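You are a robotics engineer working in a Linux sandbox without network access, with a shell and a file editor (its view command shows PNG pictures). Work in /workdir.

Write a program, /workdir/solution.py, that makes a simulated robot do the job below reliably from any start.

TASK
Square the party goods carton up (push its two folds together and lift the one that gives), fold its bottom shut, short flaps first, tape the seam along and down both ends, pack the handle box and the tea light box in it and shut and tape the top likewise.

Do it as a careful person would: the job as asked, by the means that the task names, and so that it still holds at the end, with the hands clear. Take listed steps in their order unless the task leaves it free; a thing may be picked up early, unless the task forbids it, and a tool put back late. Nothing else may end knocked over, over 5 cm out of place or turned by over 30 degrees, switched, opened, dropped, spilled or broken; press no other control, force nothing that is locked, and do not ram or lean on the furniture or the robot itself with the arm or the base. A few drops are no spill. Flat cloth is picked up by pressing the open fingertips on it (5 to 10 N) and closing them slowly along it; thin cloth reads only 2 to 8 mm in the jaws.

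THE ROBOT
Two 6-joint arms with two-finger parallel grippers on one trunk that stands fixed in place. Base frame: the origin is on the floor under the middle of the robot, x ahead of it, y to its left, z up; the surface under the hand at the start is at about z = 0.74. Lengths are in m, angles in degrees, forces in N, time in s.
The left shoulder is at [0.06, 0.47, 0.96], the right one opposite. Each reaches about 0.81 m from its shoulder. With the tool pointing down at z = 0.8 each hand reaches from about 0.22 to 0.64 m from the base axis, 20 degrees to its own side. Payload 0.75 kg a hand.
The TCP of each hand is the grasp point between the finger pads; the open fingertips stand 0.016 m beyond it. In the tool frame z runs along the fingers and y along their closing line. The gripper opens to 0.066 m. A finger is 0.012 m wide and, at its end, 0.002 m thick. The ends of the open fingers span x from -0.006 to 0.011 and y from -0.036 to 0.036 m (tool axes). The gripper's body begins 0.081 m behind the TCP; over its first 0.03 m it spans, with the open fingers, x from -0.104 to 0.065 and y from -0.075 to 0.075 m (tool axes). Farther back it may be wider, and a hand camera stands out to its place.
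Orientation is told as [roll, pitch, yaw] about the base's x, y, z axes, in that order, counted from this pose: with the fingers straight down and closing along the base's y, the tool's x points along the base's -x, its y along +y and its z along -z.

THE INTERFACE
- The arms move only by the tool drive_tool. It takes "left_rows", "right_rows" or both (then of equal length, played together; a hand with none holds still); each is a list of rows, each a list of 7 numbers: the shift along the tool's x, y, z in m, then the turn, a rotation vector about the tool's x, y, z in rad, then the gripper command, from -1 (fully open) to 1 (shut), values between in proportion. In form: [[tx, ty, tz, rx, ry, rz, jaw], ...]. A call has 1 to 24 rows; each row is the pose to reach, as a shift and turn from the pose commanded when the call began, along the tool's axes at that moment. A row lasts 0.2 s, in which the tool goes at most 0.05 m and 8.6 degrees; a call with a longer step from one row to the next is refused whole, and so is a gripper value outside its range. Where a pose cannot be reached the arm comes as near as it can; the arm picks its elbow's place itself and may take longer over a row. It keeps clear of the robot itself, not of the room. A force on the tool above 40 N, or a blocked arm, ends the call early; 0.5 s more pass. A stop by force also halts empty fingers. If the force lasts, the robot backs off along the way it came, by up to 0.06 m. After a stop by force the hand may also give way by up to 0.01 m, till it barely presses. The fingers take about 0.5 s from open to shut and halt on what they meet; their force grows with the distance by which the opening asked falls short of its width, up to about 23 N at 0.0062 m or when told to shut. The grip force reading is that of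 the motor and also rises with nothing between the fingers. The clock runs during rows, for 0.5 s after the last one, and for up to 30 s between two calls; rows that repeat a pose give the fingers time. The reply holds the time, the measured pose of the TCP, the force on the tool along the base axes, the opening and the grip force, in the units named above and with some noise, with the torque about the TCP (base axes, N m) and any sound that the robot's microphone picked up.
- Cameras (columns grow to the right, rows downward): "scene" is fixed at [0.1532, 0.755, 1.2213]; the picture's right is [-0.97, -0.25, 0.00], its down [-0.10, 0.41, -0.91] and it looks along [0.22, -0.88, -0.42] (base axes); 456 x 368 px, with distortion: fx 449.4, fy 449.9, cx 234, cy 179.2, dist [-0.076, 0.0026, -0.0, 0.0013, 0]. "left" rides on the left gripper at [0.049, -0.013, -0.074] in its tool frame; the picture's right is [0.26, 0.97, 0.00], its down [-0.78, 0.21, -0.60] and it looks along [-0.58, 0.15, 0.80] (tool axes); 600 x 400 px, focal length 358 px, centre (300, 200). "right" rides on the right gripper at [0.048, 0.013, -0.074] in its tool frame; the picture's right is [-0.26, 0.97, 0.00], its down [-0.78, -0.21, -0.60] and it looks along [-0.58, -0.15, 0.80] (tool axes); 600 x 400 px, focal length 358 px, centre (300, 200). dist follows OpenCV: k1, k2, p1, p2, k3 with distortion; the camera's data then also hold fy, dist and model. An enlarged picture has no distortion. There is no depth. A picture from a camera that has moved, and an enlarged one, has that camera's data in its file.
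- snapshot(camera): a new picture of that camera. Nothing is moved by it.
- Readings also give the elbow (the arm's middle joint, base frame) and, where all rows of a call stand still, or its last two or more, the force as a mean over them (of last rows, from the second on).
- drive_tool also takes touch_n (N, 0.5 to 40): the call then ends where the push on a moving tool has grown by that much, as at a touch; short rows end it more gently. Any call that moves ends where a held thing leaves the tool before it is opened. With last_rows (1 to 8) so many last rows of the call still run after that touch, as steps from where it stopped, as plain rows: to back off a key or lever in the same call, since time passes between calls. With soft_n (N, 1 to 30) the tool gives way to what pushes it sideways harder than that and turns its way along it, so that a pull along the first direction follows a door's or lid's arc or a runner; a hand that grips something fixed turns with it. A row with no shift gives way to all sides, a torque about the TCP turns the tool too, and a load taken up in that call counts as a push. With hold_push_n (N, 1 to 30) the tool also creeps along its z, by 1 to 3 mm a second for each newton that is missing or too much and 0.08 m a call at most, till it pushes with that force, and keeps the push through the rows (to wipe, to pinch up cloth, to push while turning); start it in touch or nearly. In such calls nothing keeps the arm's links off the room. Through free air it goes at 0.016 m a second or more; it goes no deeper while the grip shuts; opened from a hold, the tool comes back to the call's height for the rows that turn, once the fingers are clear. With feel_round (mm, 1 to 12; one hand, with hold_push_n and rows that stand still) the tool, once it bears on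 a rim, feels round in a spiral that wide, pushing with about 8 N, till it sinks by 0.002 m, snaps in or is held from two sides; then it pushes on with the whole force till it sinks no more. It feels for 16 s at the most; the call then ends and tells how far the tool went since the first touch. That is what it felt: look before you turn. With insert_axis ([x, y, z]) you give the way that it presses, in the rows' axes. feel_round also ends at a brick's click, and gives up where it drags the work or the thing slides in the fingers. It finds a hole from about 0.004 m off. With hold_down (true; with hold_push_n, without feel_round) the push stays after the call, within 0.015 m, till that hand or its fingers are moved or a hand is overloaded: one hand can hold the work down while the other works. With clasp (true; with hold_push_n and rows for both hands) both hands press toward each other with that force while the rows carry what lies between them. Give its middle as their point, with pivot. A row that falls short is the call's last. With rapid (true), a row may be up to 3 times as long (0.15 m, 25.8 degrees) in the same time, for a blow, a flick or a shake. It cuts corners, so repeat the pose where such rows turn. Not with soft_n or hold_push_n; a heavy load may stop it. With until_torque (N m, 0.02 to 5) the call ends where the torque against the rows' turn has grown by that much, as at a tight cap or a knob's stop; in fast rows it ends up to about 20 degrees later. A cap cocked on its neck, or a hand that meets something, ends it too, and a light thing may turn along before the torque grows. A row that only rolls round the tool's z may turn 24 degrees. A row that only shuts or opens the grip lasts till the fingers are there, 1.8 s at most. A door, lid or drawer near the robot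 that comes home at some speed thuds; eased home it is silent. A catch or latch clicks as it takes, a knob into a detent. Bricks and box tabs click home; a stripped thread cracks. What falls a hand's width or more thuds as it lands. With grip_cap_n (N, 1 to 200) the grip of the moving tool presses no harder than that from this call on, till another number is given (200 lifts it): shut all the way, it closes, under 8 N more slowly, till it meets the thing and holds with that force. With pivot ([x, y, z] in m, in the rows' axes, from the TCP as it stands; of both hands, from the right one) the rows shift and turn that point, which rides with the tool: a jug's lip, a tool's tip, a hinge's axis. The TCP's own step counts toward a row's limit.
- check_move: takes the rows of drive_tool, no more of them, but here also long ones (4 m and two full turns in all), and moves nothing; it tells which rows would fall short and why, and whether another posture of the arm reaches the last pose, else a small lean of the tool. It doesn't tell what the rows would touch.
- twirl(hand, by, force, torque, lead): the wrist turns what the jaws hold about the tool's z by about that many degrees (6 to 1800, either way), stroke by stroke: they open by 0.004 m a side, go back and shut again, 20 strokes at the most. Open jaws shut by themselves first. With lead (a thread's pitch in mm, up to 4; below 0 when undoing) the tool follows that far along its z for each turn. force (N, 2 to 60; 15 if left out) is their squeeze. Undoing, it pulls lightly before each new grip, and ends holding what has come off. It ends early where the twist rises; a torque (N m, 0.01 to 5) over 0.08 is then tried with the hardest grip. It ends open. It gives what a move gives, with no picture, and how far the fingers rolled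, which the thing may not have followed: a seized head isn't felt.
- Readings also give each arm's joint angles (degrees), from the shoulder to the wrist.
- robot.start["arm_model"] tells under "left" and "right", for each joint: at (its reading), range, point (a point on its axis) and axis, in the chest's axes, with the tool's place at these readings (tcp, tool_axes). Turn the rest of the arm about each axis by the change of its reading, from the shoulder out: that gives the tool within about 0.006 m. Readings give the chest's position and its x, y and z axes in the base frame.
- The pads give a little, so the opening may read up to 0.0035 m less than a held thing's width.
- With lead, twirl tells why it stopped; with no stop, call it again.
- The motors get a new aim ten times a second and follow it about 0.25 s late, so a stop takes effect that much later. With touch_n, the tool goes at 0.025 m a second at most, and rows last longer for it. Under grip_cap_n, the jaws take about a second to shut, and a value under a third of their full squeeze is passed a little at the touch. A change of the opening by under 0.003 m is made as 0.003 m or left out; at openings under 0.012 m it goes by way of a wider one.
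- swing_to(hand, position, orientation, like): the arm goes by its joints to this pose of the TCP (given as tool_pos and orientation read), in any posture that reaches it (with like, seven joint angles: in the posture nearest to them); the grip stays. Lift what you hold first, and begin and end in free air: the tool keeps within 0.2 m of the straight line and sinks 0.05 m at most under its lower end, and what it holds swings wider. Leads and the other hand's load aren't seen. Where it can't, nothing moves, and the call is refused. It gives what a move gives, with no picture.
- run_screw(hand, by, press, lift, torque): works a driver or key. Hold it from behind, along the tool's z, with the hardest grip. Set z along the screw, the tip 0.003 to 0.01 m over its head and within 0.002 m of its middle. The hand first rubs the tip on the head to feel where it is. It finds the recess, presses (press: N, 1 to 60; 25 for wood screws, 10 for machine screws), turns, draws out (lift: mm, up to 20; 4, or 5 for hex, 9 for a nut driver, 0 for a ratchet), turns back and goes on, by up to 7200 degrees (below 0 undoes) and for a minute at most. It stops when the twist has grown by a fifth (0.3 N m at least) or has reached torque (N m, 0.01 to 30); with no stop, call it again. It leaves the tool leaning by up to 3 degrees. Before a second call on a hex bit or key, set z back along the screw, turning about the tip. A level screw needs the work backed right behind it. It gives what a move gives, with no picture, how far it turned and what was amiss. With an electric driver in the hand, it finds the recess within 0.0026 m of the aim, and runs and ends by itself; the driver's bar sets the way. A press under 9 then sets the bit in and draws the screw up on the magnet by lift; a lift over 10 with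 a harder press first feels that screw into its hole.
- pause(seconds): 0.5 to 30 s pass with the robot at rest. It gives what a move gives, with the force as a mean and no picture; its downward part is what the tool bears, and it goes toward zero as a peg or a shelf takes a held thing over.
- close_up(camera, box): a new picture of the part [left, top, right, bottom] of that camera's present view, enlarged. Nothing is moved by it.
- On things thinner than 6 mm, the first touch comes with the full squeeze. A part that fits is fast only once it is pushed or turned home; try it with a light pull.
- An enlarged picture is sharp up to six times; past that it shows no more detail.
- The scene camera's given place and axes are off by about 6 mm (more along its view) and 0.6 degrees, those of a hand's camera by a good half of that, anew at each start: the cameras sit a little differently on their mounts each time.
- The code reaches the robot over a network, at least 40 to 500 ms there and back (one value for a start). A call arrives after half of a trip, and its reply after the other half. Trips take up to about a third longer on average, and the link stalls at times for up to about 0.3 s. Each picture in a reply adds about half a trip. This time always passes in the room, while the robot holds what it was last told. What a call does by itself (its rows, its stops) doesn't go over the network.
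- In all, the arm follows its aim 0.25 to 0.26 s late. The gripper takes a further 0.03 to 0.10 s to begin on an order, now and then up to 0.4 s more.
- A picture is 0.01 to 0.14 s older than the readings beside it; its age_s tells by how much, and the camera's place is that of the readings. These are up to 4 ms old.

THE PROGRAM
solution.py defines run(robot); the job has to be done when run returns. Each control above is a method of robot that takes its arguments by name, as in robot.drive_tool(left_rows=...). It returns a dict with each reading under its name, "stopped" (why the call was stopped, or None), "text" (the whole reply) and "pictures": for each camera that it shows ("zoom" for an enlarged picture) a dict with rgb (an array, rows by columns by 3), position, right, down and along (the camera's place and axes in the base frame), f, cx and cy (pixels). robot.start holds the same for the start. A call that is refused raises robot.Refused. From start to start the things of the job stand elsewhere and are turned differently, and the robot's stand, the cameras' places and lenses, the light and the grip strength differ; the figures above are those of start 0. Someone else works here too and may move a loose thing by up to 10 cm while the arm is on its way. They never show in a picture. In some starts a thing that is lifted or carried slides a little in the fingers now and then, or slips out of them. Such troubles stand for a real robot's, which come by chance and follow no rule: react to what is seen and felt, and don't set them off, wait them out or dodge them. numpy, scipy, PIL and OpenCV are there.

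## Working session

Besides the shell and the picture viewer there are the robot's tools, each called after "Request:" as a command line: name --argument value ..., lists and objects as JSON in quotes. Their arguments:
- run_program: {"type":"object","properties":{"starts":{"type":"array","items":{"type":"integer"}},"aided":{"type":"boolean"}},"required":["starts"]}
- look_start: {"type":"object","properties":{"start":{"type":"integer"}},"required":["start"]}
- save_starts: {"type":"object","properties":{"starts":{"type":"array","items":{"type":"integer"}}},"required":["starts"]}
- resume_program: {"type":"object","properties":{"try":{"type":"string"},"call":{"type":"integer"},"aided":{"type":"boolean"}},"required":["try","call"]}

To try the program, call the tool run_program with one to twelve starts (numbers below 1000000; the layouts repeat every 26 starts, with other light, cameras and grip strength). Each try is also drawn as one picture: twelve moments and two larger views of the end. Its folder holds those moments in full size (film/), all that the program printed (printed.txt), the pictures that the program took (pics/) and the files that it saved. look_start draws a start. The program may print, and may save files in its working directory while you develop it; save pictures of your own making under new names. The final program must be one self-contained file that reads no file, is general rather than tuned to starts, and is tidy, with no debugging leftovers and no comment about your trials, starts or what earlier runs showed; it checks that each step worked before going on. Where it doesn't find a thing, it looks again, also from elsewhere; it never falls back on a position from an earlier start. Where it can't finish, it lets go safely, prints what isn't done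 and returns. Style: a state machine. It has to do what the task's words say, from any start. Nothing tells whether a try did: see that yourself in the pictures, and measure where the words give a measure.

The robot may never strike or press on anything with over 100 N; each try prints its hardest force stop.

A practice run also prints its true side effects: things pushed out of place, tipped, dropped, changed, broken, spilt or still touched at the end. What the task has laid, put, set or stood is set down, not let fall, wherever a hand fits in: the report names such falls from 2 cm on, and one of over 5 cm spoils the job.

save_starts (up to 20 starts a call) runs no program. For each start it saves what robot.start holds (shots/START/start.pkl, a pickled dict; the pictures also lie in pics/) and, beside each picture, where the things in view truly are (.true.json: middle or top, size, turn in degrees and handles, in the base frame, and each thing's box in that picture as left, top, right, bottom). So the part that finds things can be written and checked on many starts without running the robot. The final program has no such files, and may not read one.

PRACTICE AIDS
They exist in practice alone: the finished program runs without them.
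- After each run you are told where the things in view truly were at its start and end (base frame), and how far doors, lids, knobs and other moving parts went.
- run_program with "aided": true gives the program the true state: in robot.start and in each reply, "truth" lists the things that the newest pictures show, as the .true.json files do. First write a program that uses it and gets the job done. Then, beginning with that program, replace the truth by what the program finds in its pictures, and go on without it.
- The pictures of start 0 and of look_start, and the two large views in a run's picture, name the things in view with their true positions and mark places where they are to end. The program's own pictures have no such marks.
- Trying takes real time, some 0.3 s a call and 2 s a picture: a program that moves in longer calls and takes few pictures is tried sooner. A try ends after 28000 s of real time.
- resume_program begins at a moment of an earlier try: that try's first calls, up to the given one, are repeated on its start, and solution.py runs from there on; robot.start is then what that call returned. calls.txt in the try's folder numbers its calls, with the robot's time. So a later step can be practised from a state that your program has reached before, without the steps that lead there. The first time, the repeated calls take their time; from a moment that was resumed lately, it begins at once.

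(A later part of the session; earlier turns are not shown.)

```bash
cd /workdir; sed -n 1,270p src/b_eyes.py
```

```text
# ---------------------------------------------------------------------------- pictures

# Each colour as (log red/green, log blue/green) from grey, and how far it spreads along and across that.
COLOURS = {"mat": ((-0.25, -0.24), 0.10, 0.08), "card": ((0.22, -0.38), 0.11, 0.08), "tape": ((0.42, -0.88), 0.2, 0.1),
           "orange": ((0.74, -0.85), 0.3, 0.11), "purple": ((0.38, 0.62), 0.25, 0.12), "blue": ((-0.5, 0.38), 0.22, 0.12),
           "grey": ((0.03, -0.01), 0.09, 0.08)}


def colour_shares(rgb):
    """How much each pixel looks like each colour, with grey split into "light" and "dark", as on the robot."""
    level = np.log(cv2.GaussianBlur(rgb.astype(np.float32), (0, 0), 0.7) + 4)
    chroma = level[..., [0, 2]] - level[..., [1]]
    greys = chroma[(np.linalg.norm(chroma, axis=2) < 0.16) & (level[..., 1] > 3.2)]
    chroma = chroma - (np.median(greys, axis=0) if len(greys) > 500 else 0)
    fits = {}
    for name, (centre, along, across) in COLOURS.items():
        a, b = unit(centre)
        offset = (chroma - centre) @ np.array([[a / along, -b / across], [b / along, a / across]])
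        fits[name] = (1 + (offset ** 2).sum(axis=2) / 4) ** -4
    total = sum(fits.values()) / np.clip((level.max(axis=2) - 2.6) / 0.5, 1e-6, 1)
    shares = {name: (fit / total).astype(np.float32) for name, fit in fits.items()}
    grey, light = shares.pop("grey"), np.clip((level[..., 1] - 4.65) / 0.3, 0, 1)
    return dict(shares, light=grey * light, dark=grey * (1 - light))


class View:
    """A picture with its camera. A hand's camera is truly turned by some degrees about that hand."""

    def __init__(self, picture, hand_position=None):
        self.position = vec(*picture["position"])
        self.axes = np.array([picture[axis] for axis in ("right", "down", "along")], float).T
        self.focal = vec(picture["f"], picture.get("fy", picture["f"]))
        self.centre = vec(picture["cx"], picture["cy"]) - 0.5
        self.rgb = np.ascontiguousarray(picture["rgb"])
        if picture.get("dist") is not None:
            matrix = np.block([[np.diag(self.focal), self.centre[:, None]], [UP]])
            self.rgb = cv2.undistort(self.rgb, matrix, vec(*picture["dist"]))
        self.on_hand = hand_position is not None
        self.pivot = hand_position if self.on_hand else self.position
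        turn, shift = (math.radians(3), 0.005) if self.on_hand else (math.radians(0.45), 0.005)
        self.slack = vec(turn, turn, turn, shift, shift, shift, 0.6)
        self.shares = colour_shares(self.rgb)
        self.clear = np.ones(self.rgb.shape[:2], np.float32)

    def camera(self, correction=None):
        """The camera's place and axes; a correction holds a turn, a shift and the swelling of outlines."""
        if correction is None:
            return self.position, self.axes
        turn = turned(correction[:3])
        return self.pivot + turn @ (self.position - self.pivot) + correction[3:6], turn @ self.axes

    def pinned(self, correction, shift):
        """This view with its camera corrected, and then free only to shift by about so much."""
        view = copy.copy(self)
        view.position, view.axes = self.camera(correction)
        view.on_hand, view.slack = False, vec(1e-4, 1e-4, 1e-4, shift, shift, shift, 0.5)
        return view

    def project(self, points, correction=None):
        position, axes = self.camera(correction)
        local = (points - position) @ axes
        return np.where(local[..., 2:] > 0.02, local[..., :2] / np.maximum(local[..., 2:], 0.02), 9) * self.focal + self.centre

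    def rays(self, pixels, correction=None):
        position, axes = self.camera(correction)
        flat = (pixels - self.centre) / self.focal
        return position, np.concatenate([flat, np.ones_like(flat[..., :1])], axis=-1) @ axes.T

    def covers(self, faces, pixels, correction):
        """Which of the pixels show one of the faces."""
        position, rays = self.rays(pixels, correction)
        normals = np.cross(faces[:, 1], faces[:, 2])
        duals = np.linalg.inv(np.stack([faces[:, 1], faces[:, 2], normals], axis=-1))
        start, step = np.einsum("fij,fj->fi", duals, position - faces[:, 0]), np.einsum("fij,nj->nfi", duals, rays)
        depth = -start[:, 2] / np.where(np.abs(step[..., 2]) > 1e-9, step[..., 2], 1e-9)
        inside = np.abs(start[:, :2] + depth[..., None] * step[..., :2] - 0.5).max(axis=2) <= 0.5
        return (inside & (depth > 0)).any(axis=1)

    def without(self, faces):
        """This view with the faces blanked, so that they speak neither for a thing nor against it."""
        view, (height, width) = copy.copy(self), self.clear.shape
        rest = ~self.covers(faces, np.mgrid[:width, :height].T.reshape(-1, 2), None).reshape(height, width)
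        view.shares = {name: share * rest for name, share in self.shares.items()}
        return view

    def evidence(self, colours):
        """How much each pixel speaks for a thing, by the weights in colours; other colours speak against it."""
        others = sum(share for name, share in self.shares.items() if name not in colours)
        return (sum(weight * self.shares[name] for name, weight in colours.items())
                - cv2.morphologyEx(others, cv2.MORPH_OPEN, np.ones((5, 5))))


def sample(image, pixels):
    """The image's values at the pixels, with 0 outside it."""
    return ndimage.map_coordinates(image, [pixels[..., 1], pixels[..., 0]], order=1, cval=0.0)


# ---------------------------------------------------------------------------- models of the things

# A model gives, for its own measures, a thing's faces in its own frame: each as a corner and two edges.
Model = namedtuple("Model", "faces colours")


def cuboid(low, high):
    low, edges = vec(*low), np.diag(vec(*high) - vec(*low))
    return [(low + far * edges[i], edges[i - 1], edges[i - 2]) for i in range(3) for far in (0, 1)]


def drum(x, y, radius, low, high):
    rim = [vec(x, y, high) + radius * heading(angle) for angle in range(0, 361, 30)]
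    return ([(a, b - a, (low - high) * UP) for a, b in zip(rim, rim[1:])]
            + [(rim[i], rim[i + 1] - rim[i], rim[i + 7] - rim[i]) for i in range(6)])


def box_model(name):
    length, width, height = BOX_SIZES[name]
    faces = cuboid((-length / 2, -width / 2, TABLE), (length / 2, width / 2, TABLE + height))
    return Model(lambda: faces, {BOX_COLOURS[name]: 1, "dark": 0.3, "light": 0, "tape": 0})


def gun_faces():
    return drum(0, 0, 0.0535, TABLE + 0.005, TABLE + 0.053) + cuboid((-0.188, -0.0365, TABLE + 0.013),
                                                                     (-0.062, -0.0165, TABLE + 0.045))


def finger_faces(length):
    """The ends of the open fingers, in the tool's frame."""
    return [(vec(-0.0016, side * 0.033, 0.016), vec(0.0102, 0, 0), length * vec(x, side * y, -1))
            for side in (-1, 1) for x, y in ((0.208, 0.423), (0.3, 0), (-0.171, 0))]


def tape_faces():
    """The gun's tape, from the roll to round the roller."""
    low = GUN_ROLLER[2] - TAPE_WIDTH / 2
    route = [vec(0.047, 0.025, low)] + [vec(*GUN_ROLLER[:2], low) + ROLLER_RADIUS * heading(angle)
                                        for angle in range(-150, 31, 45)]
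    return [(a, b - a, TAPE_WIDTH * UP) for a, b in zip(route, route[1:])]


def moved(faces, origin, axes):
    faces = np.array(faces) @ axes.T
    faces[:, 0] += origin
    return faces


def tube_faces(opening):
    """The carton on its front wall, opened by an angle; flat, it is the blank."""
    corner, length = vec(0.1225, -FLAP - WALL / 2, TABLE + 0.002), vec(0, 2 * FLAP + WALL, 0)
    long, short = vec(-0.245, 0, 0), vec(-0.173 * cosd(opening), 0, 0.173 * sind(opening) + 0.003)
    return [(corner, long, length), (corner, short, length), (corner + short, long, length),
            (corner + long, short, length)]


def standing_faces(end, skew, left, right, near, far):
    """The standing carton, out of square by skew, with its upper flaps folded in by these angles."""
    along, across = vec(HALF_LENGTH - 0.001, 0, 0), (HALF_WIDTH - 0.001) * heading(90 + skew)
    corners = [a * along + b * across for a, b in ((1, -1), (1, 1), (-1, 1), (-1, -1), (1, -1))]
    faces = [(corners[0] + TABLE * UP, -2 * along, 2 * across)] if end == "top" else []
    for a, b, angle, lift in zip(corners, corners[1:], (left, near, right, far), (0, BOARD) * 2):
        hinge, inward = a + (RIM[end] + lift) * UP, np.cross(UP, unit(b - a))
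        faces += [(hinge, b - a, (TABLE - hinge[2]) * UP),
                  (hinge, b - a, FLAP * (cosd(angle) * UP + sind(angle) * inward))]
    return faces


GUN_MODEL = Model(gun_faces, dict(blue=1, tape=1, orange=1, card=0, dark=0))
CARD = dict(card=1, tape=1, orange=0, dark=0)


def placed(model, values):
    """The model's faces in the base frame; values holds x, y, yaw and the model's own measures."""
    return moved(model.faces(*values[3:]), vec(*values[:2], 0), rot_z(values[2]))


def spots(faces, index, shares):
    return faces[index, 0] + np.einsum("ni,nij->nj", shares, faces[index, 1:])


# ---------------------------------------------------------------------------- fitting models to pictures

Fit = namedtuple("Fit", "values spread support edges corrections")


def search(model, views, xs, ys, yaws, measures=((),)):
    """Of all these places and measures, those at which most of the model falls on its colours.

    A hand's camera is allowed to see the model somewhat off, as far as it may be turned.
    """
    step, middle = xs[1] - xs[0], vec(xs.mean(), ys.mean(), TABLE)
    maps, allowances = [], []
    for view in views:
        distance = np.linalg.norm(middle - view.position)
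        maps.append(cv2.GaussianBlur(view.evidence(model.colours), (0, 0),
                                     0.3 * step * view.focal[0] / distance))
        offsets = np.mgrid[-6:7, -6:7] * step / (view.slack[0] * distance + view.slack[3])
        allowances.append(-0.03 * (offsets ** 2).sum(axis=0))
    shifts = np.stack(np.meshgrid(xs, ys, [0], indexing="ij"), axis=-1)
    random, best = np.random.default_rng(0), (-np.inf, None)
    for own in measures:
        faces = np.array(model.faces(*own))
        ends = np.cumsum(np.linalg.norm(np.cross(faces[:, 1], faces[:, 2]), axis=1))
        points = spots(faces, np.searchsorted(ends, np.linspace(0, ends[-1], 200)), random.beta(0.7, 0.7, (200, 2)))
        for yaw in yaws:
            cloud = shifts + points @ rot_z(yaw).T
            scores = sum(ndimage.grey_dilation(sample(image, view.project(cloud)).mean(axis=2), structure=allowance)
                         for view, image, allowance in zip(views, maps, allowances))
            if scores.max() > best[0]:
                best = scores.max(), vec(*shifts.reshape(-1, 3)[scores.argmax(), :2], yaw, *own)
    return best[1]


def aim(view, faces, evidence):
    """The correction that turns a hand's camera so that the faces fall on their colours."""
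    if not view.on_hand:
        return np.zeros(7)
    cell, span = 4, 11
    coarse = cv2.resize(evidence, None, fx=1 / cell, fy=1 / cell, interpolation=cv2.INTER_AREA)
    rows, columns = np.mgrid[-span:coarse.shape[0] + span, -span:coarse.shape[1] + span]
    pixels = np.stack([columns, rows], axis=-1).reshape(-1, 2) * cell + (cell - 1) / 2
    mask = view.covers(faces, pixels, None).reshape(rows.shape).astype(np.float32)
    scores = cv2.matchTemplate(mask, coarse, cv2.TM_CCORR) / (mask.sum() + 20)
    offsets = np.mgrid[span:-span - 1:-1, span:-span - 1:-1] * cell
    down, right = offsets.reshape(2, -1)[:, (scores - 0.15 * (offsets ** 2).sum(axis=0) / (span * cell) ** 2).argmax()]
    return np.concatenate([view.axes @ vec(down, -right, 0) / view.focal[0], np.zeros(4)])


def edge_spots(faces, spacing):
    """Points along all the faces' edges: the face, the shares of its two edges, and which edge it follows."""
    found = [(index, np.roll((share, far), edge), edge) for index, face in enumerate(faces) for edge in (0, 1)
             for count in [math.ceil(np.linalg.norm(face[1 + edge]) / spacing)]
             for share in (np.arange(count) + 0.5) / count for far in (0, 1)]
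    return [np.array(column) for column in zip(*found)]


def find_outline(view, evidence, faces, edges, correction, reach):
    """Follows the model's outline and looks across it, reach pixels each way, for where the colours end.

    Returns the points on the outline, their outward normals, how far out the colours end, and whether
    that was seen sharply. Where the thing is hidden, only a bound is known, and the offset is what breaks it.
    """
    index, shares, edge = edges
    points = spots(faces, index, shares)
    pixels = view.project(points, correction)
    tangents = view.project(points + 0.01 * faces[index, 1 + edge], correction) - pixels
    normals = tangents[:, ::-1] * (1, -1) / (np.linalg.norm(tangents, axis=1, keepdims=True) + 1e-9)
    side = (view.covers(faces, pixels - 1.5 * normals, correction).astype(int)
            - view.covers(faces, pixels + 1.5 * normals, correction))
    keep = np.flatnonzero((side != 0) & np.all((pixels > 2) & (pixels < vec(*evidence.shape[::-1]) - 3), axis=1))
    normals = normals[keep] * side[keep, None]
    steps = np.linspace(-reach, reach, 41)
    profiles = sample(evidence, pixels[keep, None] + (steps[:, None] + correction[6]) * normals[:, None])
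    sums = (np.cumsum(profiles, axis=1) - profiles / 2) * (steps[1] - steps[0])
    near_best = sums >= sums.max(axis=1, keepdims=True) - 0.35
    inner, outer = steps[near_best.argmax(axis=1)], steps[40 - near_best[:, ::-1].argmax(axis=1)]
    sharp = (outer - inner < 3.5) & (inner > -reach) & (outer < reach)
    return keep, normals, np.where(sharp, (inner + outer) / 2, np.clip(0, inner, outer)), sharp


def fit(model, views, start, slack, reaches=(24, 24, 16, 12, 8, 8, 6, 6, 6)):
    """Moves the model, and the cameras within their slack, till its outline lies on that in the views."""
    maps = [view.evidence(model.colours) for view in views]
    faces = placed(model, start)
    edges = edge_spots(faces, np.ptp(faces[:, 0], axis=0).max() / 35)
    count = len(start)
    slacks = np.concatenate([slack] + [view.slack for view in views])
    expected = np.concatenate([start, np.zeros(7 * len(views))])
    state = np.concatenate([start] + [aim(view, faces, image) for view, image in zip(views, maps)])
    for reach in reaches:
```

```bash
cd /workdir; sed -n 270,520p src/b_eyes.py
```

```text
    for reach in reaches:
        faces = placed(model, state[:count])
        nudged = [placed(model, state[:count] + 0.01 * nudge) for nudge in np.diag(slack)]
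        normal, pull, agreeing, telling = np.eye(len(state)), (expected - state) / slacks, [], []
        for number, (view, image) in enumerate(zip(views, maps)):
            own = slice(count + 7 * number, count + 7 * number + 7)
            scale = max(1, 0.3 / np.linalg.norm(faces[:, 0].mean(axis=0) - view.position))
            keep, normals, offsets, sharp = find_outline(view, image, faces, edges, state[own], reach * scale)
            normals, offsets = normals / scale, offsets / scale
            index, shares = edges[0][keep], edges[1][keep]
            points = spots(faces, index, shares)
            tried = ([view.project(spots(other, index, shares), state[own]) for other in nudged]
                     + [view.project(points, state[own] + 0.01 * nudge) for nudge in np.diag(view.slack)])
            slopes = ((np.array(tried) - view.project(points, state[own])) * normals).sum(axis=2).T / 0.01
            slopes[:, -1] = view.slack[-1]
            rows = np.zeros((len(keep), len(state)))
            rows[:, :count], rows[:, own] = slopes[:, :count], slopes[:, count:]
            used = sharp | (offsets != 0)
            weights = used * np.clip(1 - (offsets / (0.8 * reach)) ** 2, 0, 1) ** 2 * 12 / reach / (10 + used.sum() / 15)
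            normal += rows.T @ (weights[:, None] * rows)
            pull += rows.T @ (weights * offsets)
            agreeing.append(np.sum(sharp & (np.abs(offsets) < 2.5)))
            telling.append(np.sum(sharp | (np.abs(offsets) >= 2.5)))
        state = state + slacks * np.linalg.solve(normal, pull)
    spread = slack * np.sqrt(np.diag(np.linalg.inv(normal))[:count])
    return Fit(state[:count], spread, sum(agreeing) / (sum(telling) + 5), agreeing, state[count:].reshape(-1, 7))


def around(value, span, step):
    return value + step * np.arange(-round(span / step), round(span / step) + 1)


ALONGS, ACROSSES = around(0, 0.12, 0.001), around(0, 0.075, 0.0005)


def from_above(view, image, carton, z):
    """The part of the image that shows the carton's top, in rows along the seam and columns across it."""
    grid = np.stack(np.meshgrid(ALONGS, ACROSSES, [z], indexing="ij"), axis=-1)[:, :, 0]
    return sample(image, view.project(carton.point() + grid @ rot_z(carton.yaw).T))


def darkness(view, carton, z, size):
    """How much darker the carton's top is in marks of up to this size than around them."""
    level = np.log(from_above(view, view.rgb[..., 0].astype(np.float32), carton, z) + 4)
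    return (ndimage.grey_closing(level, size) - level) * from_above(view, view.clear, carton, z)


def on_seam(view, carton, z):
    """The view with its camera moved so that the seam, bare or taped, lies where it should."""
    tape = from_above(view, view.shares["tape"], carton, z)
    band = 3 * ndimage.uniform_filter1d(tape, 96, axis=1) - 2 * ndimage.uniform_filter1d(tape, 144, axis=1)
    marks = np.minimum(darkness(view, carton, z, (1, 15)), 0.5) + 0.2 * band

    def strength(line):
        columns = (line[0] + sind(line[1]) * ALONGS - ACROSSES[0]) / 0.0005
        return sample(marks, np.stack([columns, np.arange(len(ALONGS))], axis=-1)).mean()

    shift, turn = max(itertools.product(around(0, 0.02, 0.0005), around(0, 6, 0.3)), key=strength)
    print("      seam %.0f %.1f %.2f" % (shift * 1e3, turn, strength((shift, turn))))
    if strength((shift, turn)) < 0.07:
        raise Unseen("the seam is not seen")
    seen, view = Place(*carton.point(0, shift)[:2], carton.yaw + turn), copy.copy(view)
    view.position, view.axes = carton.point(*seen.local(view.position)), rot_z(-turn) @ view.axes
    return view


def sunk_edge(views, found, end, flap):
    """How sharply all the views show a short flap's free edge at or below the rim, against the carton's dark inside."""
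    levels = [np.log(view.rgb.astype(np.float32) + 8).transpose(2, 0, 1) for view in views]

    def steps(angle):
        faces = standing_faces(end, found.values[3], angle, angle, 0, 0)
        hinge, length, width = moved(faces, vec(*found.values[:2], 0), rot_z(found.values[2]))[4 * flap - 7]
        for view, channels, correction in zip(views, levels, found.corrections):
            pixels = view.project(hinge + width + np.linspace(0.2, 0.8, 12)[:, None] * length, correction)
            across = 3 * unit((pixels[-1] - pixels[0])[::-1] * (1, -1))
            yield np.linalg.norm([np.median(sample(level, pixels + across) - sample(level, pixels - across))
                                  for level in channels])

    return max(min(steps(angle)) for angle in range(81, 121, 2))


Standing = namedtuple("Standing", "place skew short_flaps long_flaps")

# How far the short and the long flaps are folded in at the stages of shutting one end.
UPRIGHT, BROKEN, CREASED, AJAR, SPRUNG, CLOSED = (0, 0), (32, 0), (95, 0), (92, 25), (90, 50), (90, 90)


class Eyes:
    """Finds the things in fresh pictures."""

    def __init__(self, arms):
        self.arms = arms
        self.mounts = {hand: [] for hand in HANDS}

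    def look(self, cameras=HANDS + ("scene",)):
        views = []
        for camera in cameras:
            picture = self.arms.call("snapshot", camera=camera)["pictures"][camera]
            views.append(self.hand_view(camera, picture) if camera in HANDS else View(picture))
        return views

    def hand_view(self, hand, picture):
        """The open fingers in the first pictures show how far the camera sits off its given place."""
        pose, mounts = self.arms.pose(hand), self.mounts[hand]
        view = View(picture, pose.p)
        if len(mounts) < 5 and self.arms.width(hand) > 0.065:
            fingers = Model(lambda: moved(finger_faces(0.03), pose.p, pose.R), dict(dark=1))
            found = fit(fingers, [view.pinned(None, 0.004)], np.zeros(3), vec(1e-6, 1e-6, 1e-4))
            if found.support > 0.5:
                mounts.append(found.corrections[0, 3:6] @ pose.R)
        if mounts:
            view.position = view.position + pose.R @ np.median(mounts, axis=0)
        for corner, one, other in moved(finger_faces(0.05), pose.p, pose.R):
            outline = view.project(corner + np.array([0 * one, one, one + other, other])).astype(np.int32)
            cv2.fillConvexPoly(view.clear, outline, 0)
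        view.clear = cv2.erode(view.clear, np.ones((17, 17)))
        return view

    @staticmethod
    def locate(name, model, views, starts, slack=(0.03, 0.03, 12), least=0.5, **options):
        """The best fit from these starts, if it is a good one."""
        found = max((fit(model, views, start, vec(*slack), **options) for start in starts), key=lambda one: one.support)
        if found.support < least or sum(found.edges) < 25 or found.spread[:2].max() > 0.015:
            raise Unseen(f"the {name} is not seen")
        return found

    def gun(self):
        views = self.look(("right", "scene"))
        start = search(GUN_MODEL, views, around(0.5, 0.26, 0.015), around(-0.6, 0.26, 0.015), around(12, 60, 10))
        return Place(*self.locate("tape gun", GUN_MODEL, views, [start]).values)

    def gun_below(self, prior):
        views = self.look(("right",))
        start = search(GUN_MODEL, views, around(prior.x, 0.03, 0.006), around(prior.y, 0.03, 0.006), [prior.yaw])
        return Place(*self.locate("tape gun", GUN_MODEL, views, [start]).values)

    def boxes(self, names, cameras=HANDS + ("scene",)):
        views, places = self.look(cameras), {}
        for name in names:
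            model = box_model(name)
            start = search(model, views, around(0.46, 0.28, 0.015), around(0.16, 0.32, 0.015), range(-90, 90, 15))
            places[name] = Place(*self.locate(name, model, views, [start]).values)
        return places

    def box_below(self, name, prior):
        model, views = box_model(name), self.look(("left",))
        start = search(model, views, around(prior.x, 0.04, 0.005), around(prior.y, 0.04, 0.005), around(prior.yaw, 12, 6))
        return Place(*self.locate(name, model, views, [start]).values)

    def packed(self, name, carton):
        """Whether the left hand, from above, sees the box's colour in the carton."""
        (view,), (length, width, height) = self.look(("left",)), BOX_SIZES[name]
        patches = cv2.morphologyEx(np.float32(view.shares[BOX_COLOURS[name]] > 0.6), cv2.MORPH_OPEN, np.ones((5, 5)))
        area = from_above(view, patches, carton, TABLE + 2 * BOARD + height).sum() * 0.001 * 0.0005
        print("      colour area", round(area / (length * width), 2))
        return area > 0.2 * length * width

    def fit_lying(self, views, flat):
        model = Model(tube_faces, CARD)
        start = search(model, views, around(0.42, 0.2, 0.02), around(-0.12, 0.26, 0.02), around(90, 42, 7),
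                       [(2,)] if flat else [(2,), (30,), (55,), (76,)])
        return self.locate("carton", model, views, [start], (0.03, 0.03, 12, 0.5 if flat else 15))

    def fit_standing(self, views, prior, end, stages):
        model = Model(lambda *own: standing_faces(end, *own), CARD)
        starts = [search(model, views, around(prior.x, 0.14, 0.014), around(prior.y, 0.14, 0.014),
                         around(prior.yaw, 40, 8), [(0, short, short, long, long)]) for short, long in stages]
        return self.locate("carton", model, views, starts, (0.03, 0.03, 12, 6, 25, 25, 10, 10))

    def lying(self, flat):
        """The carton on its side: the middle of the wall that it lies on, and how far it is open."""
        values = self.fit_lying(self.look(), flat).values
        return Place(*values[:3]), values[3]

    def standing(self, prior, end, stages, cameras=HANDS + ("scene",)):
        """The standing carton, which is at one of the stages, with how far it is out of square and its flaps' angles."""
        values = self.fit_standing(self.look(cameras), prior, end, stages).values
        return Standing(Place(*values[:3]), values[3], values[4:6], values[6:])

    def short_flaps(self, prior, end):
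        """The standing carton, and whether both its short flaps stay down."""
        views = self.look()
        found = self.fit_standing(views, prior, end, (BROKEN, CREASED))
        print("      sunk", [round(sunk_edge(views[:2], found, end, flap), 2) for flap in (0, 1)])
        return Place(*found.values[:3]), all(sunk_edge(views[:2], found, end, flap) > 0.3 for flap in (0, 1))

    def stands(self, prior):
        """Whether the opened carton looks more like standing on its end than like lying on its side."""
        views, supports = self.look(), {}
        with contextlib.suppress(Unseen):
            found = self.fit_standing(views, prior, "bottom", [UPRIGHT])
            supports[True] = found.support - 0.005 * np.abs(found.values[4:]).max()
        with contextlib.suppress(Unseen):
            supports[False] = self.fit_lying(views, False).support
        if not supports:
            raise Unseen("the carton is not seen")
        return max(supports, key=supports.get)

    def shut(self, prior, end, cameras):
        """The shut carton, and the left hand's view of it with the camera set right by the seam."""
        model, views = Model(lambda: standing_faces(end, 0, 90, 90, 90, 90), CARD), self.look(cameras)
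        found = self.locate("carton", model, views, [vec(*prior)], (0.012, 0.012, 2), least=0.3)
        carton = Place(*found.values)
        return carton, on_seam(views[0].pinned(found.corrections[0], 1e-4), carton, TOP[end])

    def roller(self, prior, end, guess):
        """The shut carton and the held gun's roller, as the left hand sees them from astride the seam."""
        carton, view = self.shut(prior, end, ("left", "scene"))
        hand = self.arms.pose("right")
        lid = cuboid((-HALF_LENGTH - 0.004, -HALF_WIDTH, TABLE), (HALF_LENGTH, HALF_WIDTH, TOP[end]))[-1:]
        view = view.without(moved(lid, carton.point(), rot_z(carton.yaw)))

        def held(swing, slide, nod):
            axes = hand.R @ rot_y(swing - 90) @ rot_z(nod) @ rot_x(180)
            return hand.p[2] * UP - axes @ (GUN_GRIP - vec(slide, 0, 0)), axes

        model = Model(lambda *own: moved(tape_faces(), *held(*own)), dict(tape=1, orange=1, card=-0.5, dark=0))
        swing = math.degrees(math.atan2(guess[0], guess[2]))
        start = search(model, [view], around(hand.p[0], 0.004, 0.004), around(hand.p[1], 0.004, 0.004), [0],
                       itertools.product(around(swing, 30, 2), around(0.005, 0.036, 0.009), [0]))
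        values = self.locate("roller", model, [view], [vec(*hand.p[:2], *start[2:])], (0.004, 0.004, 1e-4, 10, 0.015, 3),
                             reaches=(16, 12, 12, 8, 8, 6, 6)).values
        origin, axes = held(*values[3:])
        return carton, vec(*values[:2], 0) + origin + axes @ GUN_ROLLER

    def roller_on_top(self, prior, end, guess):
        """How far along and across the seam the roller is, by its black end as seen from the left."""
        carton, view = self.shut(prior, end, ("left",))
        dark = darkness(view, carton, TOP[end], (25, 50)) > 0.8
        window = (np.abs(ALONGS - guess) < 0.04) & (np.abs(ALONGS) < 0.1)
        rows, columns = np.nonzero(dark & window[:, None] & (np.abs(ACROSSES) > 0.003) & (ACROSSES > -0.066))
        if len(rows) < 40:
            raise Unseen("the roller is not seen")
        last = np.argsort(columns)[:20]
        return vec(ALONGS[rows[last]].mean(), ACROSSES[columns[last]].mean() + ROLLER_END)

    def bare_seam(self, prior, end):
        """The shut carton, and how much of its seam has no tape on it."""
        carton, view = self.shut(prior, end, ("left",))
        seam = np.ix_(np.abs(ALONGS) < 0.112, np.abs(ACROSSES) < 0.018)
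        tape, clear = (from_above(view, image, carton, TOP[end])[seam].mean(axis=1)
                       for image in (view.shares["tape"] + view.shares["orange"], view.clear))
        covered = tape > 0.4
        return carton, 0.001 * np.sum(~covered & (clear > 0.9))
```

```bash
cd /workdir; cat looks.py vt.py sub.py; cat /tmp/p.py; ls runs/118_start13 | tr '\n' ' '; tail -40 runs/118_start13/log.txt
```

```text
import glob,pickle,sys,numpy as np
from PIL import Image, ImageDraw
def load(pattern):
    out=[]
    for f in sorted(glob.glob('/workdir/runs/'+pattern)):
        d=pickle.load(open(f,'rb')); d['file']=f[14:-4]; out.append(d)
    return out
def sheet(ims,cols,name='a',w=500):
    ims=[(Image.fromarray(np.ascontiguousarray(i).astype(np.uint8)).convert('RGB'),t) for i,t in ims]
    ims=[(i.resize((w,int(i.height*w/i.width)),Image.LANCZOS),t) for i,t in ims]
    h=max(i.height for i,_ in ims)
    W=Image.new('RGB',(w*cols,h*((len(ims)+cols-1)//cols)))
    for k,(i,t) in enumerate(ims):
        ImageDraw.Draw(i).text((3,3),t,fill=(255,255,0)); W.paste(i,((k%cols)*w,(k//cols)*h))
    W.save('/workdir/view/%s.png'%name)
import sys,time; sys.path.insert(0,'/workdir')
from looks import *
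exec(open('/workdir/src/a_base.py').read()+open('/workdir/src/b_eyes.py').read())
np.set_printoptions(precision=3,suppress=True,linewidth=200)
def views_of(d,cams=('left','right','scene')):
    return [View(d['pictures'][c], vec(*d['hands'][c][0]) if c!='scene' else None) for c in cams if c in d['pictures']]
PAL=dict(mat=(0,160,0),card=(200,160,110),tape=(255,200,0),orange=(255,80,0),purple=(170,0,255),blue=(0,90,255),light=(255,255,255),dark=(40,40,40))
def classes(v): return sum(s[...,None]*np.array(PAL[k]) for k,s in v.shares.items())
def overlay(v,model,values,corr,crop=True):
    faces=placed(model,values); edges=edge_spots(faces,np.ptp(faces[:, 0], axis=0).max()/60)
    keep,n,off,sharp=find_outline(v,v.evidence(model.colours),faces,edges,corr,6)
    px=v.project(spots(faces,edges[0][keep],edges[1][keep]),corr)
    im=cv2.resize(np.clip((v.rgb/255)**0.7*255,0,255).astype(np.uint8),None,fx=3,fy=3,interpolation=cv2.INTER_CUBIC)
    for p,o,s in zip(px,off,sharp):
        cv2.circle(im,tuple(int(x) for x in p*3+1.5),2,(0,255,255) if s and abs(o)<2.5 else (255,0,0) if abs(o)>=2.5 else (255,255,255),-1)
    if crop and len(px):
        c=(px.min(0)+px.max(0))/2*3; h=max(np.ptp(px,axis=0).max()*3*0.6,90)
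        im=cv2.getRectSubPix(im,(int(2*h),int(1.6*h)),tuple(float(x) for x in c))
    return im
def true_standing(d,near):
    t=d['truth']
    if 'carton' not in d['fresh'] or 'carton back wall' not in d['fresh']: return None
    c=(vec(*t['carton']['centre'])+vec(*t['carton back wall']['centre']))/2
    return vec(c[0],c[1],near+wrap(t['carton']['yaw']-near,180))
class Replay(Eyes):
    def __init__(self,d):
        class A:
            def pose(s,h): return Pose(*d['hands'][h])
            def width(s,h): return d['hands'][h][2]
            def call(s,tool,camera): return dict(pictures=d['pictures'])
        Eyes.__init__(self,A()); self.d=d; self.last=[]
        if 'mounts' in d: self.mounts=copy.deepcopy(d['mounts'])
    def look(self,cameras=('left','right','scene')): self.V=Eyes.look(self,[c for c in cameras if c in self.d['pictures']]); return self.V
    def locate(self,name,model,views,starts,slack=(0.03,0.03,12),least=0,**k):
        F=[fit(model,views,s,vec(*slack),**k) for s in starts]; i=int(np.argmax([f.support for f in F])); self.all=F
        self.last.append((model,views,starts[i],F[i])); return F[i]
    def again(self):
        d=self.d; return getattr(self,d['kind'])(*[Place(*a[2]) if isinstance(a,tuple) and len(a)==3 and isinstance(a[0],str) and a[0]=='@' else a for a in d['args']],**d['options'])
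    def info(self,i=-1):
        m,V,s,f=self.last[i]
        return 'sup %.2f %s spr %s rot %s sw %s ds %s'%(f.support,[int(x) for x in f.edges],(f.spread[:3]*(1e3,1e3,1)).round(1),np.degrees(np.linalg.norm(f.corrections[:,:3],axis=1)).round(1),f.corrections[:,6].round(1),((f.values-s)[:3]*(1e3,1e3,1)).round(0))
    def pics(self,i=-1):
        m,V,s,f=self.last[i]; return [(overlay(v,m,f.values,c),self.d['file']) for v,c in zip(V,f.corrections)]
def err(p,t,period=360): return '%5.1f %5.1f %5.1f'%((p[0]-t[0])*1e3,(p[1]-t[1])*1e3,wrap(p[2]-t[2],period))
def true_gun(d):
    if 'blue tape gun' not in d['truth']: return (0,0,0)
    g=d['truth']['blue tape gun']; return (*Place(*g["handles"][0][:2], g["yaw"]).point(0.13, 0.0265)[:2], g["yaw"])
def true_of(d,n,add=0): t=d['truth'][n]; return (*t['centre'][:2],t['yaw']+add)
def true_roller(d):
    g = d['truth']["blue tape gun"]; hand = Pose(*d['hands']['right'])
    h = vec(*g["handles"][0]); dd = unit(vec(*g["centre"]) - h)
    y = -unit(hand.R[:, 1] - dd * (hand.R[:, 1] @ dd)); a = math.degrees(math.atan2(0.017, 0.0935))
    return h + 0.235 * (dd * cosd(a) - y * sind(a)) - 0.0335 * (y * cosd(a) + dd * sind(a))
import os; os.chdir('/workdir')
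F=dict(a='src/a_base.py',b='src/b_eyes.py',c='src/c_hands.py',d='src/d_boxes.py',e='src/e_gun.py',f='src/f_job.py',z='src/z_dev.py')
def sub(p,old,new):
    p=F.get(p,p); s=open(p).read(); assert s.count(old)>=1,(p,old); open(p,'w').write(s.replace(old,new))
def between(p,a,b,new):
    p=F.get(p,p); s=open(p).read(); i=s.index(a); j=s.index(b,i) if b else len(s); open(p,'w').write(s[:i]+new+s[j:])
import sys; sys.path.insert(0,'/workdir')
exec(open('/workdir/vt.py').read())
import io,contextlib
ims=[]
for a in sys.argv[1:]:
    run,call=a.split('@')
    for d in load('%s*/look_%03d_*.pkl'%(run,int(call))):
        r=Replay(d)
        try:
            with contextlib.redirect_stdout(io.StringIO()): out=r.again()
        except Exception as e: out=repr(e)
        print(d['file'],[r.info(i) for i in range(len(r.last))],out)
        for i,(m,V,s,f) in enumerate(r.last):
            if i==len(r.last)-1 or i==0:
                ims+=[(overlay(v,m,f.values,c,crop=False),d['file']) for v,c in list(zip(V,f.corrections))[:1 if len(r.last)>1 else 3]]
sheet(ims,3,w=600)
at_000_survey.pkl at_003_make_room.pkl at_025_make_room.pkl at_048_make_room.pkl at_052_place_blank.pkl at_062_place_blank.pkl at_066_square_up.pkl at_086_stand_up.pkl at_100_check_standing.pkl at_104_break_short_flaps.pkl at_123_break_short_flaps.pkl at_127_crease_short_flaps.pkl at_137_check_short_flaps.pkl at_141_turn_for_taping.pkl at_152_turn_for_taping.pkl at_171_turn_for_taping.pkl at_175_fold_long_flaps.pkl at_187_take_gun.pkl at_204_tape_far_end.pkl at_245_tape_seam.pkl at_264_tape_near_end.pkl at_295_check_tape.pkl at_298_return_gun.pkl at_306_check_gun_home.pkl at_309_turn_over.pkl at_326_turn_back.pkl at_338_turn_back.pkl at_342_pack.pkl at_359_recover.pkl at_364_check_packed.pkl at_367_pack.pkl at_382_recover.pkl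 at_387_check_packed.pkl at_390_pack.pkl at_410_recover.pkl at_415_check_packed.pkl at_418_pack.pkl at_436_recover.pkl at_441_check_packed.pkl at_444_pack.pkl at_462_recover.pkl calls.txt film film.png log.txt look_003_gun.pkl look_007_boxes.pkl look_011_box_below.pkl look_014_box_below.pkl look_029_boxes.pkl look_033_box_below.pkl look_036_box_below.pkl look_052_boxes.pkl look_056_lying.pkl look_066_lying.pkl look_090_lying.pkl look_104_stands.pkl look_108_standing.pkl look_127_standing.pkl look_141_short_flaps.pkl look_145_standing.pkl look_156_standing.pkl look_175_standing.pkl look_187_standing.pkl look_190_gun.pkl look_194_gun_below.pkl look_208_roller.pkl look_211_roller.pkl look_214_roller.pkl look_248_roller_on_top.pkl look_250_roller_on_top.pkl look_252_roller_on_top.pkl look_254_roller_on_top.pkl look_256_roller_on_top.pkl look_258_roller_on_top.pkl look_298_bare_seam.pkl look_309_gun.pkl look_314_standing.pkl look_330_standing.pkl look_342_standing.pkl look_346_standing.pkl look_349_boxes.pkl look_353_box_below.pkl look_356_box_below.pkl look_359_box_below.pkl look_367_packed.pkl look_372_standing.pkl look_375_boxes.pkl look_379_box_below.pkl look_382_box_below.pkl look_390_packed.pkl look_395_standing.pkl look_398_boxes.pkl look_403_box_below.pkl look_406_box_below.pkl look_410_box_below.pkl look_418_packed.pkl look_423_standing.pkl look_426_boxes.pkl look_430_box_below.pkl look_433_box_below.pkl look_436_box_below.pkl look_444_packed.pkl look_449_standing.pkl look_452_boxes.pkl look_456_box_below.pkl look_459_box_below.pkl look_462_box_below.pkl pics printed.txt solution.py tape.txt trace.txt == [387] top check_packed t=658
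      colour area 0.0
   [390] packed False sup 
== [390] top pack t=664
   [395] standing (364 -36 89.2) skew 2 short [4. 3.] long [0. 4.] | lw=88 sup 0.87
   [398] boxes h(372 309 -5.7)err(7 -7 0.3) sup 0.96
   [403] box_below h(364 298 -2.1)err(-1 -18 3.9) sup 0.91
   [406] box_below h(329 313 -0.0)err(-36 -3 6.0) sup 0.52
   [410] box_below UNSEEN sup 0.11
pack: the handle box is not seen
== [410] top recover t=689
   left [0.3286 0.3125 0.8086] [25.2, 21.1, 0.0, 116.1, 9.2, 59.9, -160.8] [3.2, -1.8, -5.3] 0.0655
   right [ 0.2569 -0.3363  1.155 ] [23.3, -26.4, 0.0, 98.5, 13.2, 99.3, -53.7] [1.3, 1.0, 1.8] 0.0661
== [415] top check_packed t=700
      colour area 0.0
   [418] packed False sup 
== [418] top pack t=706
   [423] standing (364 -36 89.2) skew 2 short [4. 3.] long [-0.  4.] | lw=88 sup 0.88
   [426] boxes h(371 308 -5.8)err(6 -8 0.2) sup 0.96
   [430] box_below h(361 310 -1.3)err(-4 -6 4.7) sup 0.95
   [433] box_below h(331 313 -0.2)err(-34 -3 5.8) sup 0.62
   [436] box_below UNSEEN sup 0.15
pack: the handle box is not seen
== [436] top recover t=729
   left [0.331  0.3119 0.8072] [25.3, 21.6, 0.0, 115.7, 9.2, 59.7, -160.9] [3.2, -2.4, -5.7] 0.0655
   right [ 0.2567 -0.3357  1.1551] [23.1, -26.6, 0.0, 98.7, 13.5, 99.1, -53.8] [3.2, 1.4, 1.6] 0.0661
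== [441] top check_packed t=739
      colour area 0.0
   [444] packed False sup 
== [444] top pack t=746
   [449] standing (364 -36 89.2) skew 2 short [4. 3.] long [0. 4.] | lw=88 sup 0.88
   [452] boxes h(372 308 -5.7)err(7 -8 0.3) sup 0.96
   [456] box_below h(361 310 -1.4)err(-4 -6 4.6) sup 0.95
   [459] box_below h(331 313 -0.3)err(-34 -3 5.7) sup 0.62
   [462] box_below UNSEEN sup 0.09
pack: the handle box is not seen
== [462] top recover t=769
   left [0.3315 0.3121 0.8084] [25.3, 21.4, 0.0, 115.7, 8.9, 59.8, -160.7] [6.1, -2.9, -4.2] 0.0655
   right [ 0.2571 -0.3361  1.1548] [23.4, -26.6, 0.0, 98.6, 13.1, 99.0, -53.6] [2.0, 0.6, 1.9] 0.0661
END top recover ['pack the handle box', 'pack the tea light box', 'fold the top shut', 'tape the top']
```

```bash
cd /workdir; python3 /tmp/p.py 118_start13@403 118_start13@406 118_start13@410
```

```text
118_start13/look_403_box_below ['sup 0.91 [128] spr [7.6 5.3 3. ] rot [4.1] sw [0.3] ds [ 8. -0.  4.]'] Place(x=np.float64(0.3642653700713687), y=np.float64(0.2983585864617806), yaw=np.float64(-2.133300994642817))
118_start13/look_406_box_below ['sup 0.52 [68] spr [7.  5.4 2.9] rot [2.3] sw [0.1] ds [ 5.  5. -4.]'] Place(x=np.float64(0.32909905101617437), y=np.float64(0.31300204301363316), yaw=np.float64(-0.024792163116437727))
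118_start13/look_410_box_below ['sup 0.11 [12] spr [10.1  5.9  2.9] rot [5.5] sw [0.3] ds [9. 3. 1.]'] Place(x=np.float64(0.29779824208887834), y=np.float64(0.3059135459409866), yaw=np.float64(13.023515750014761))
```

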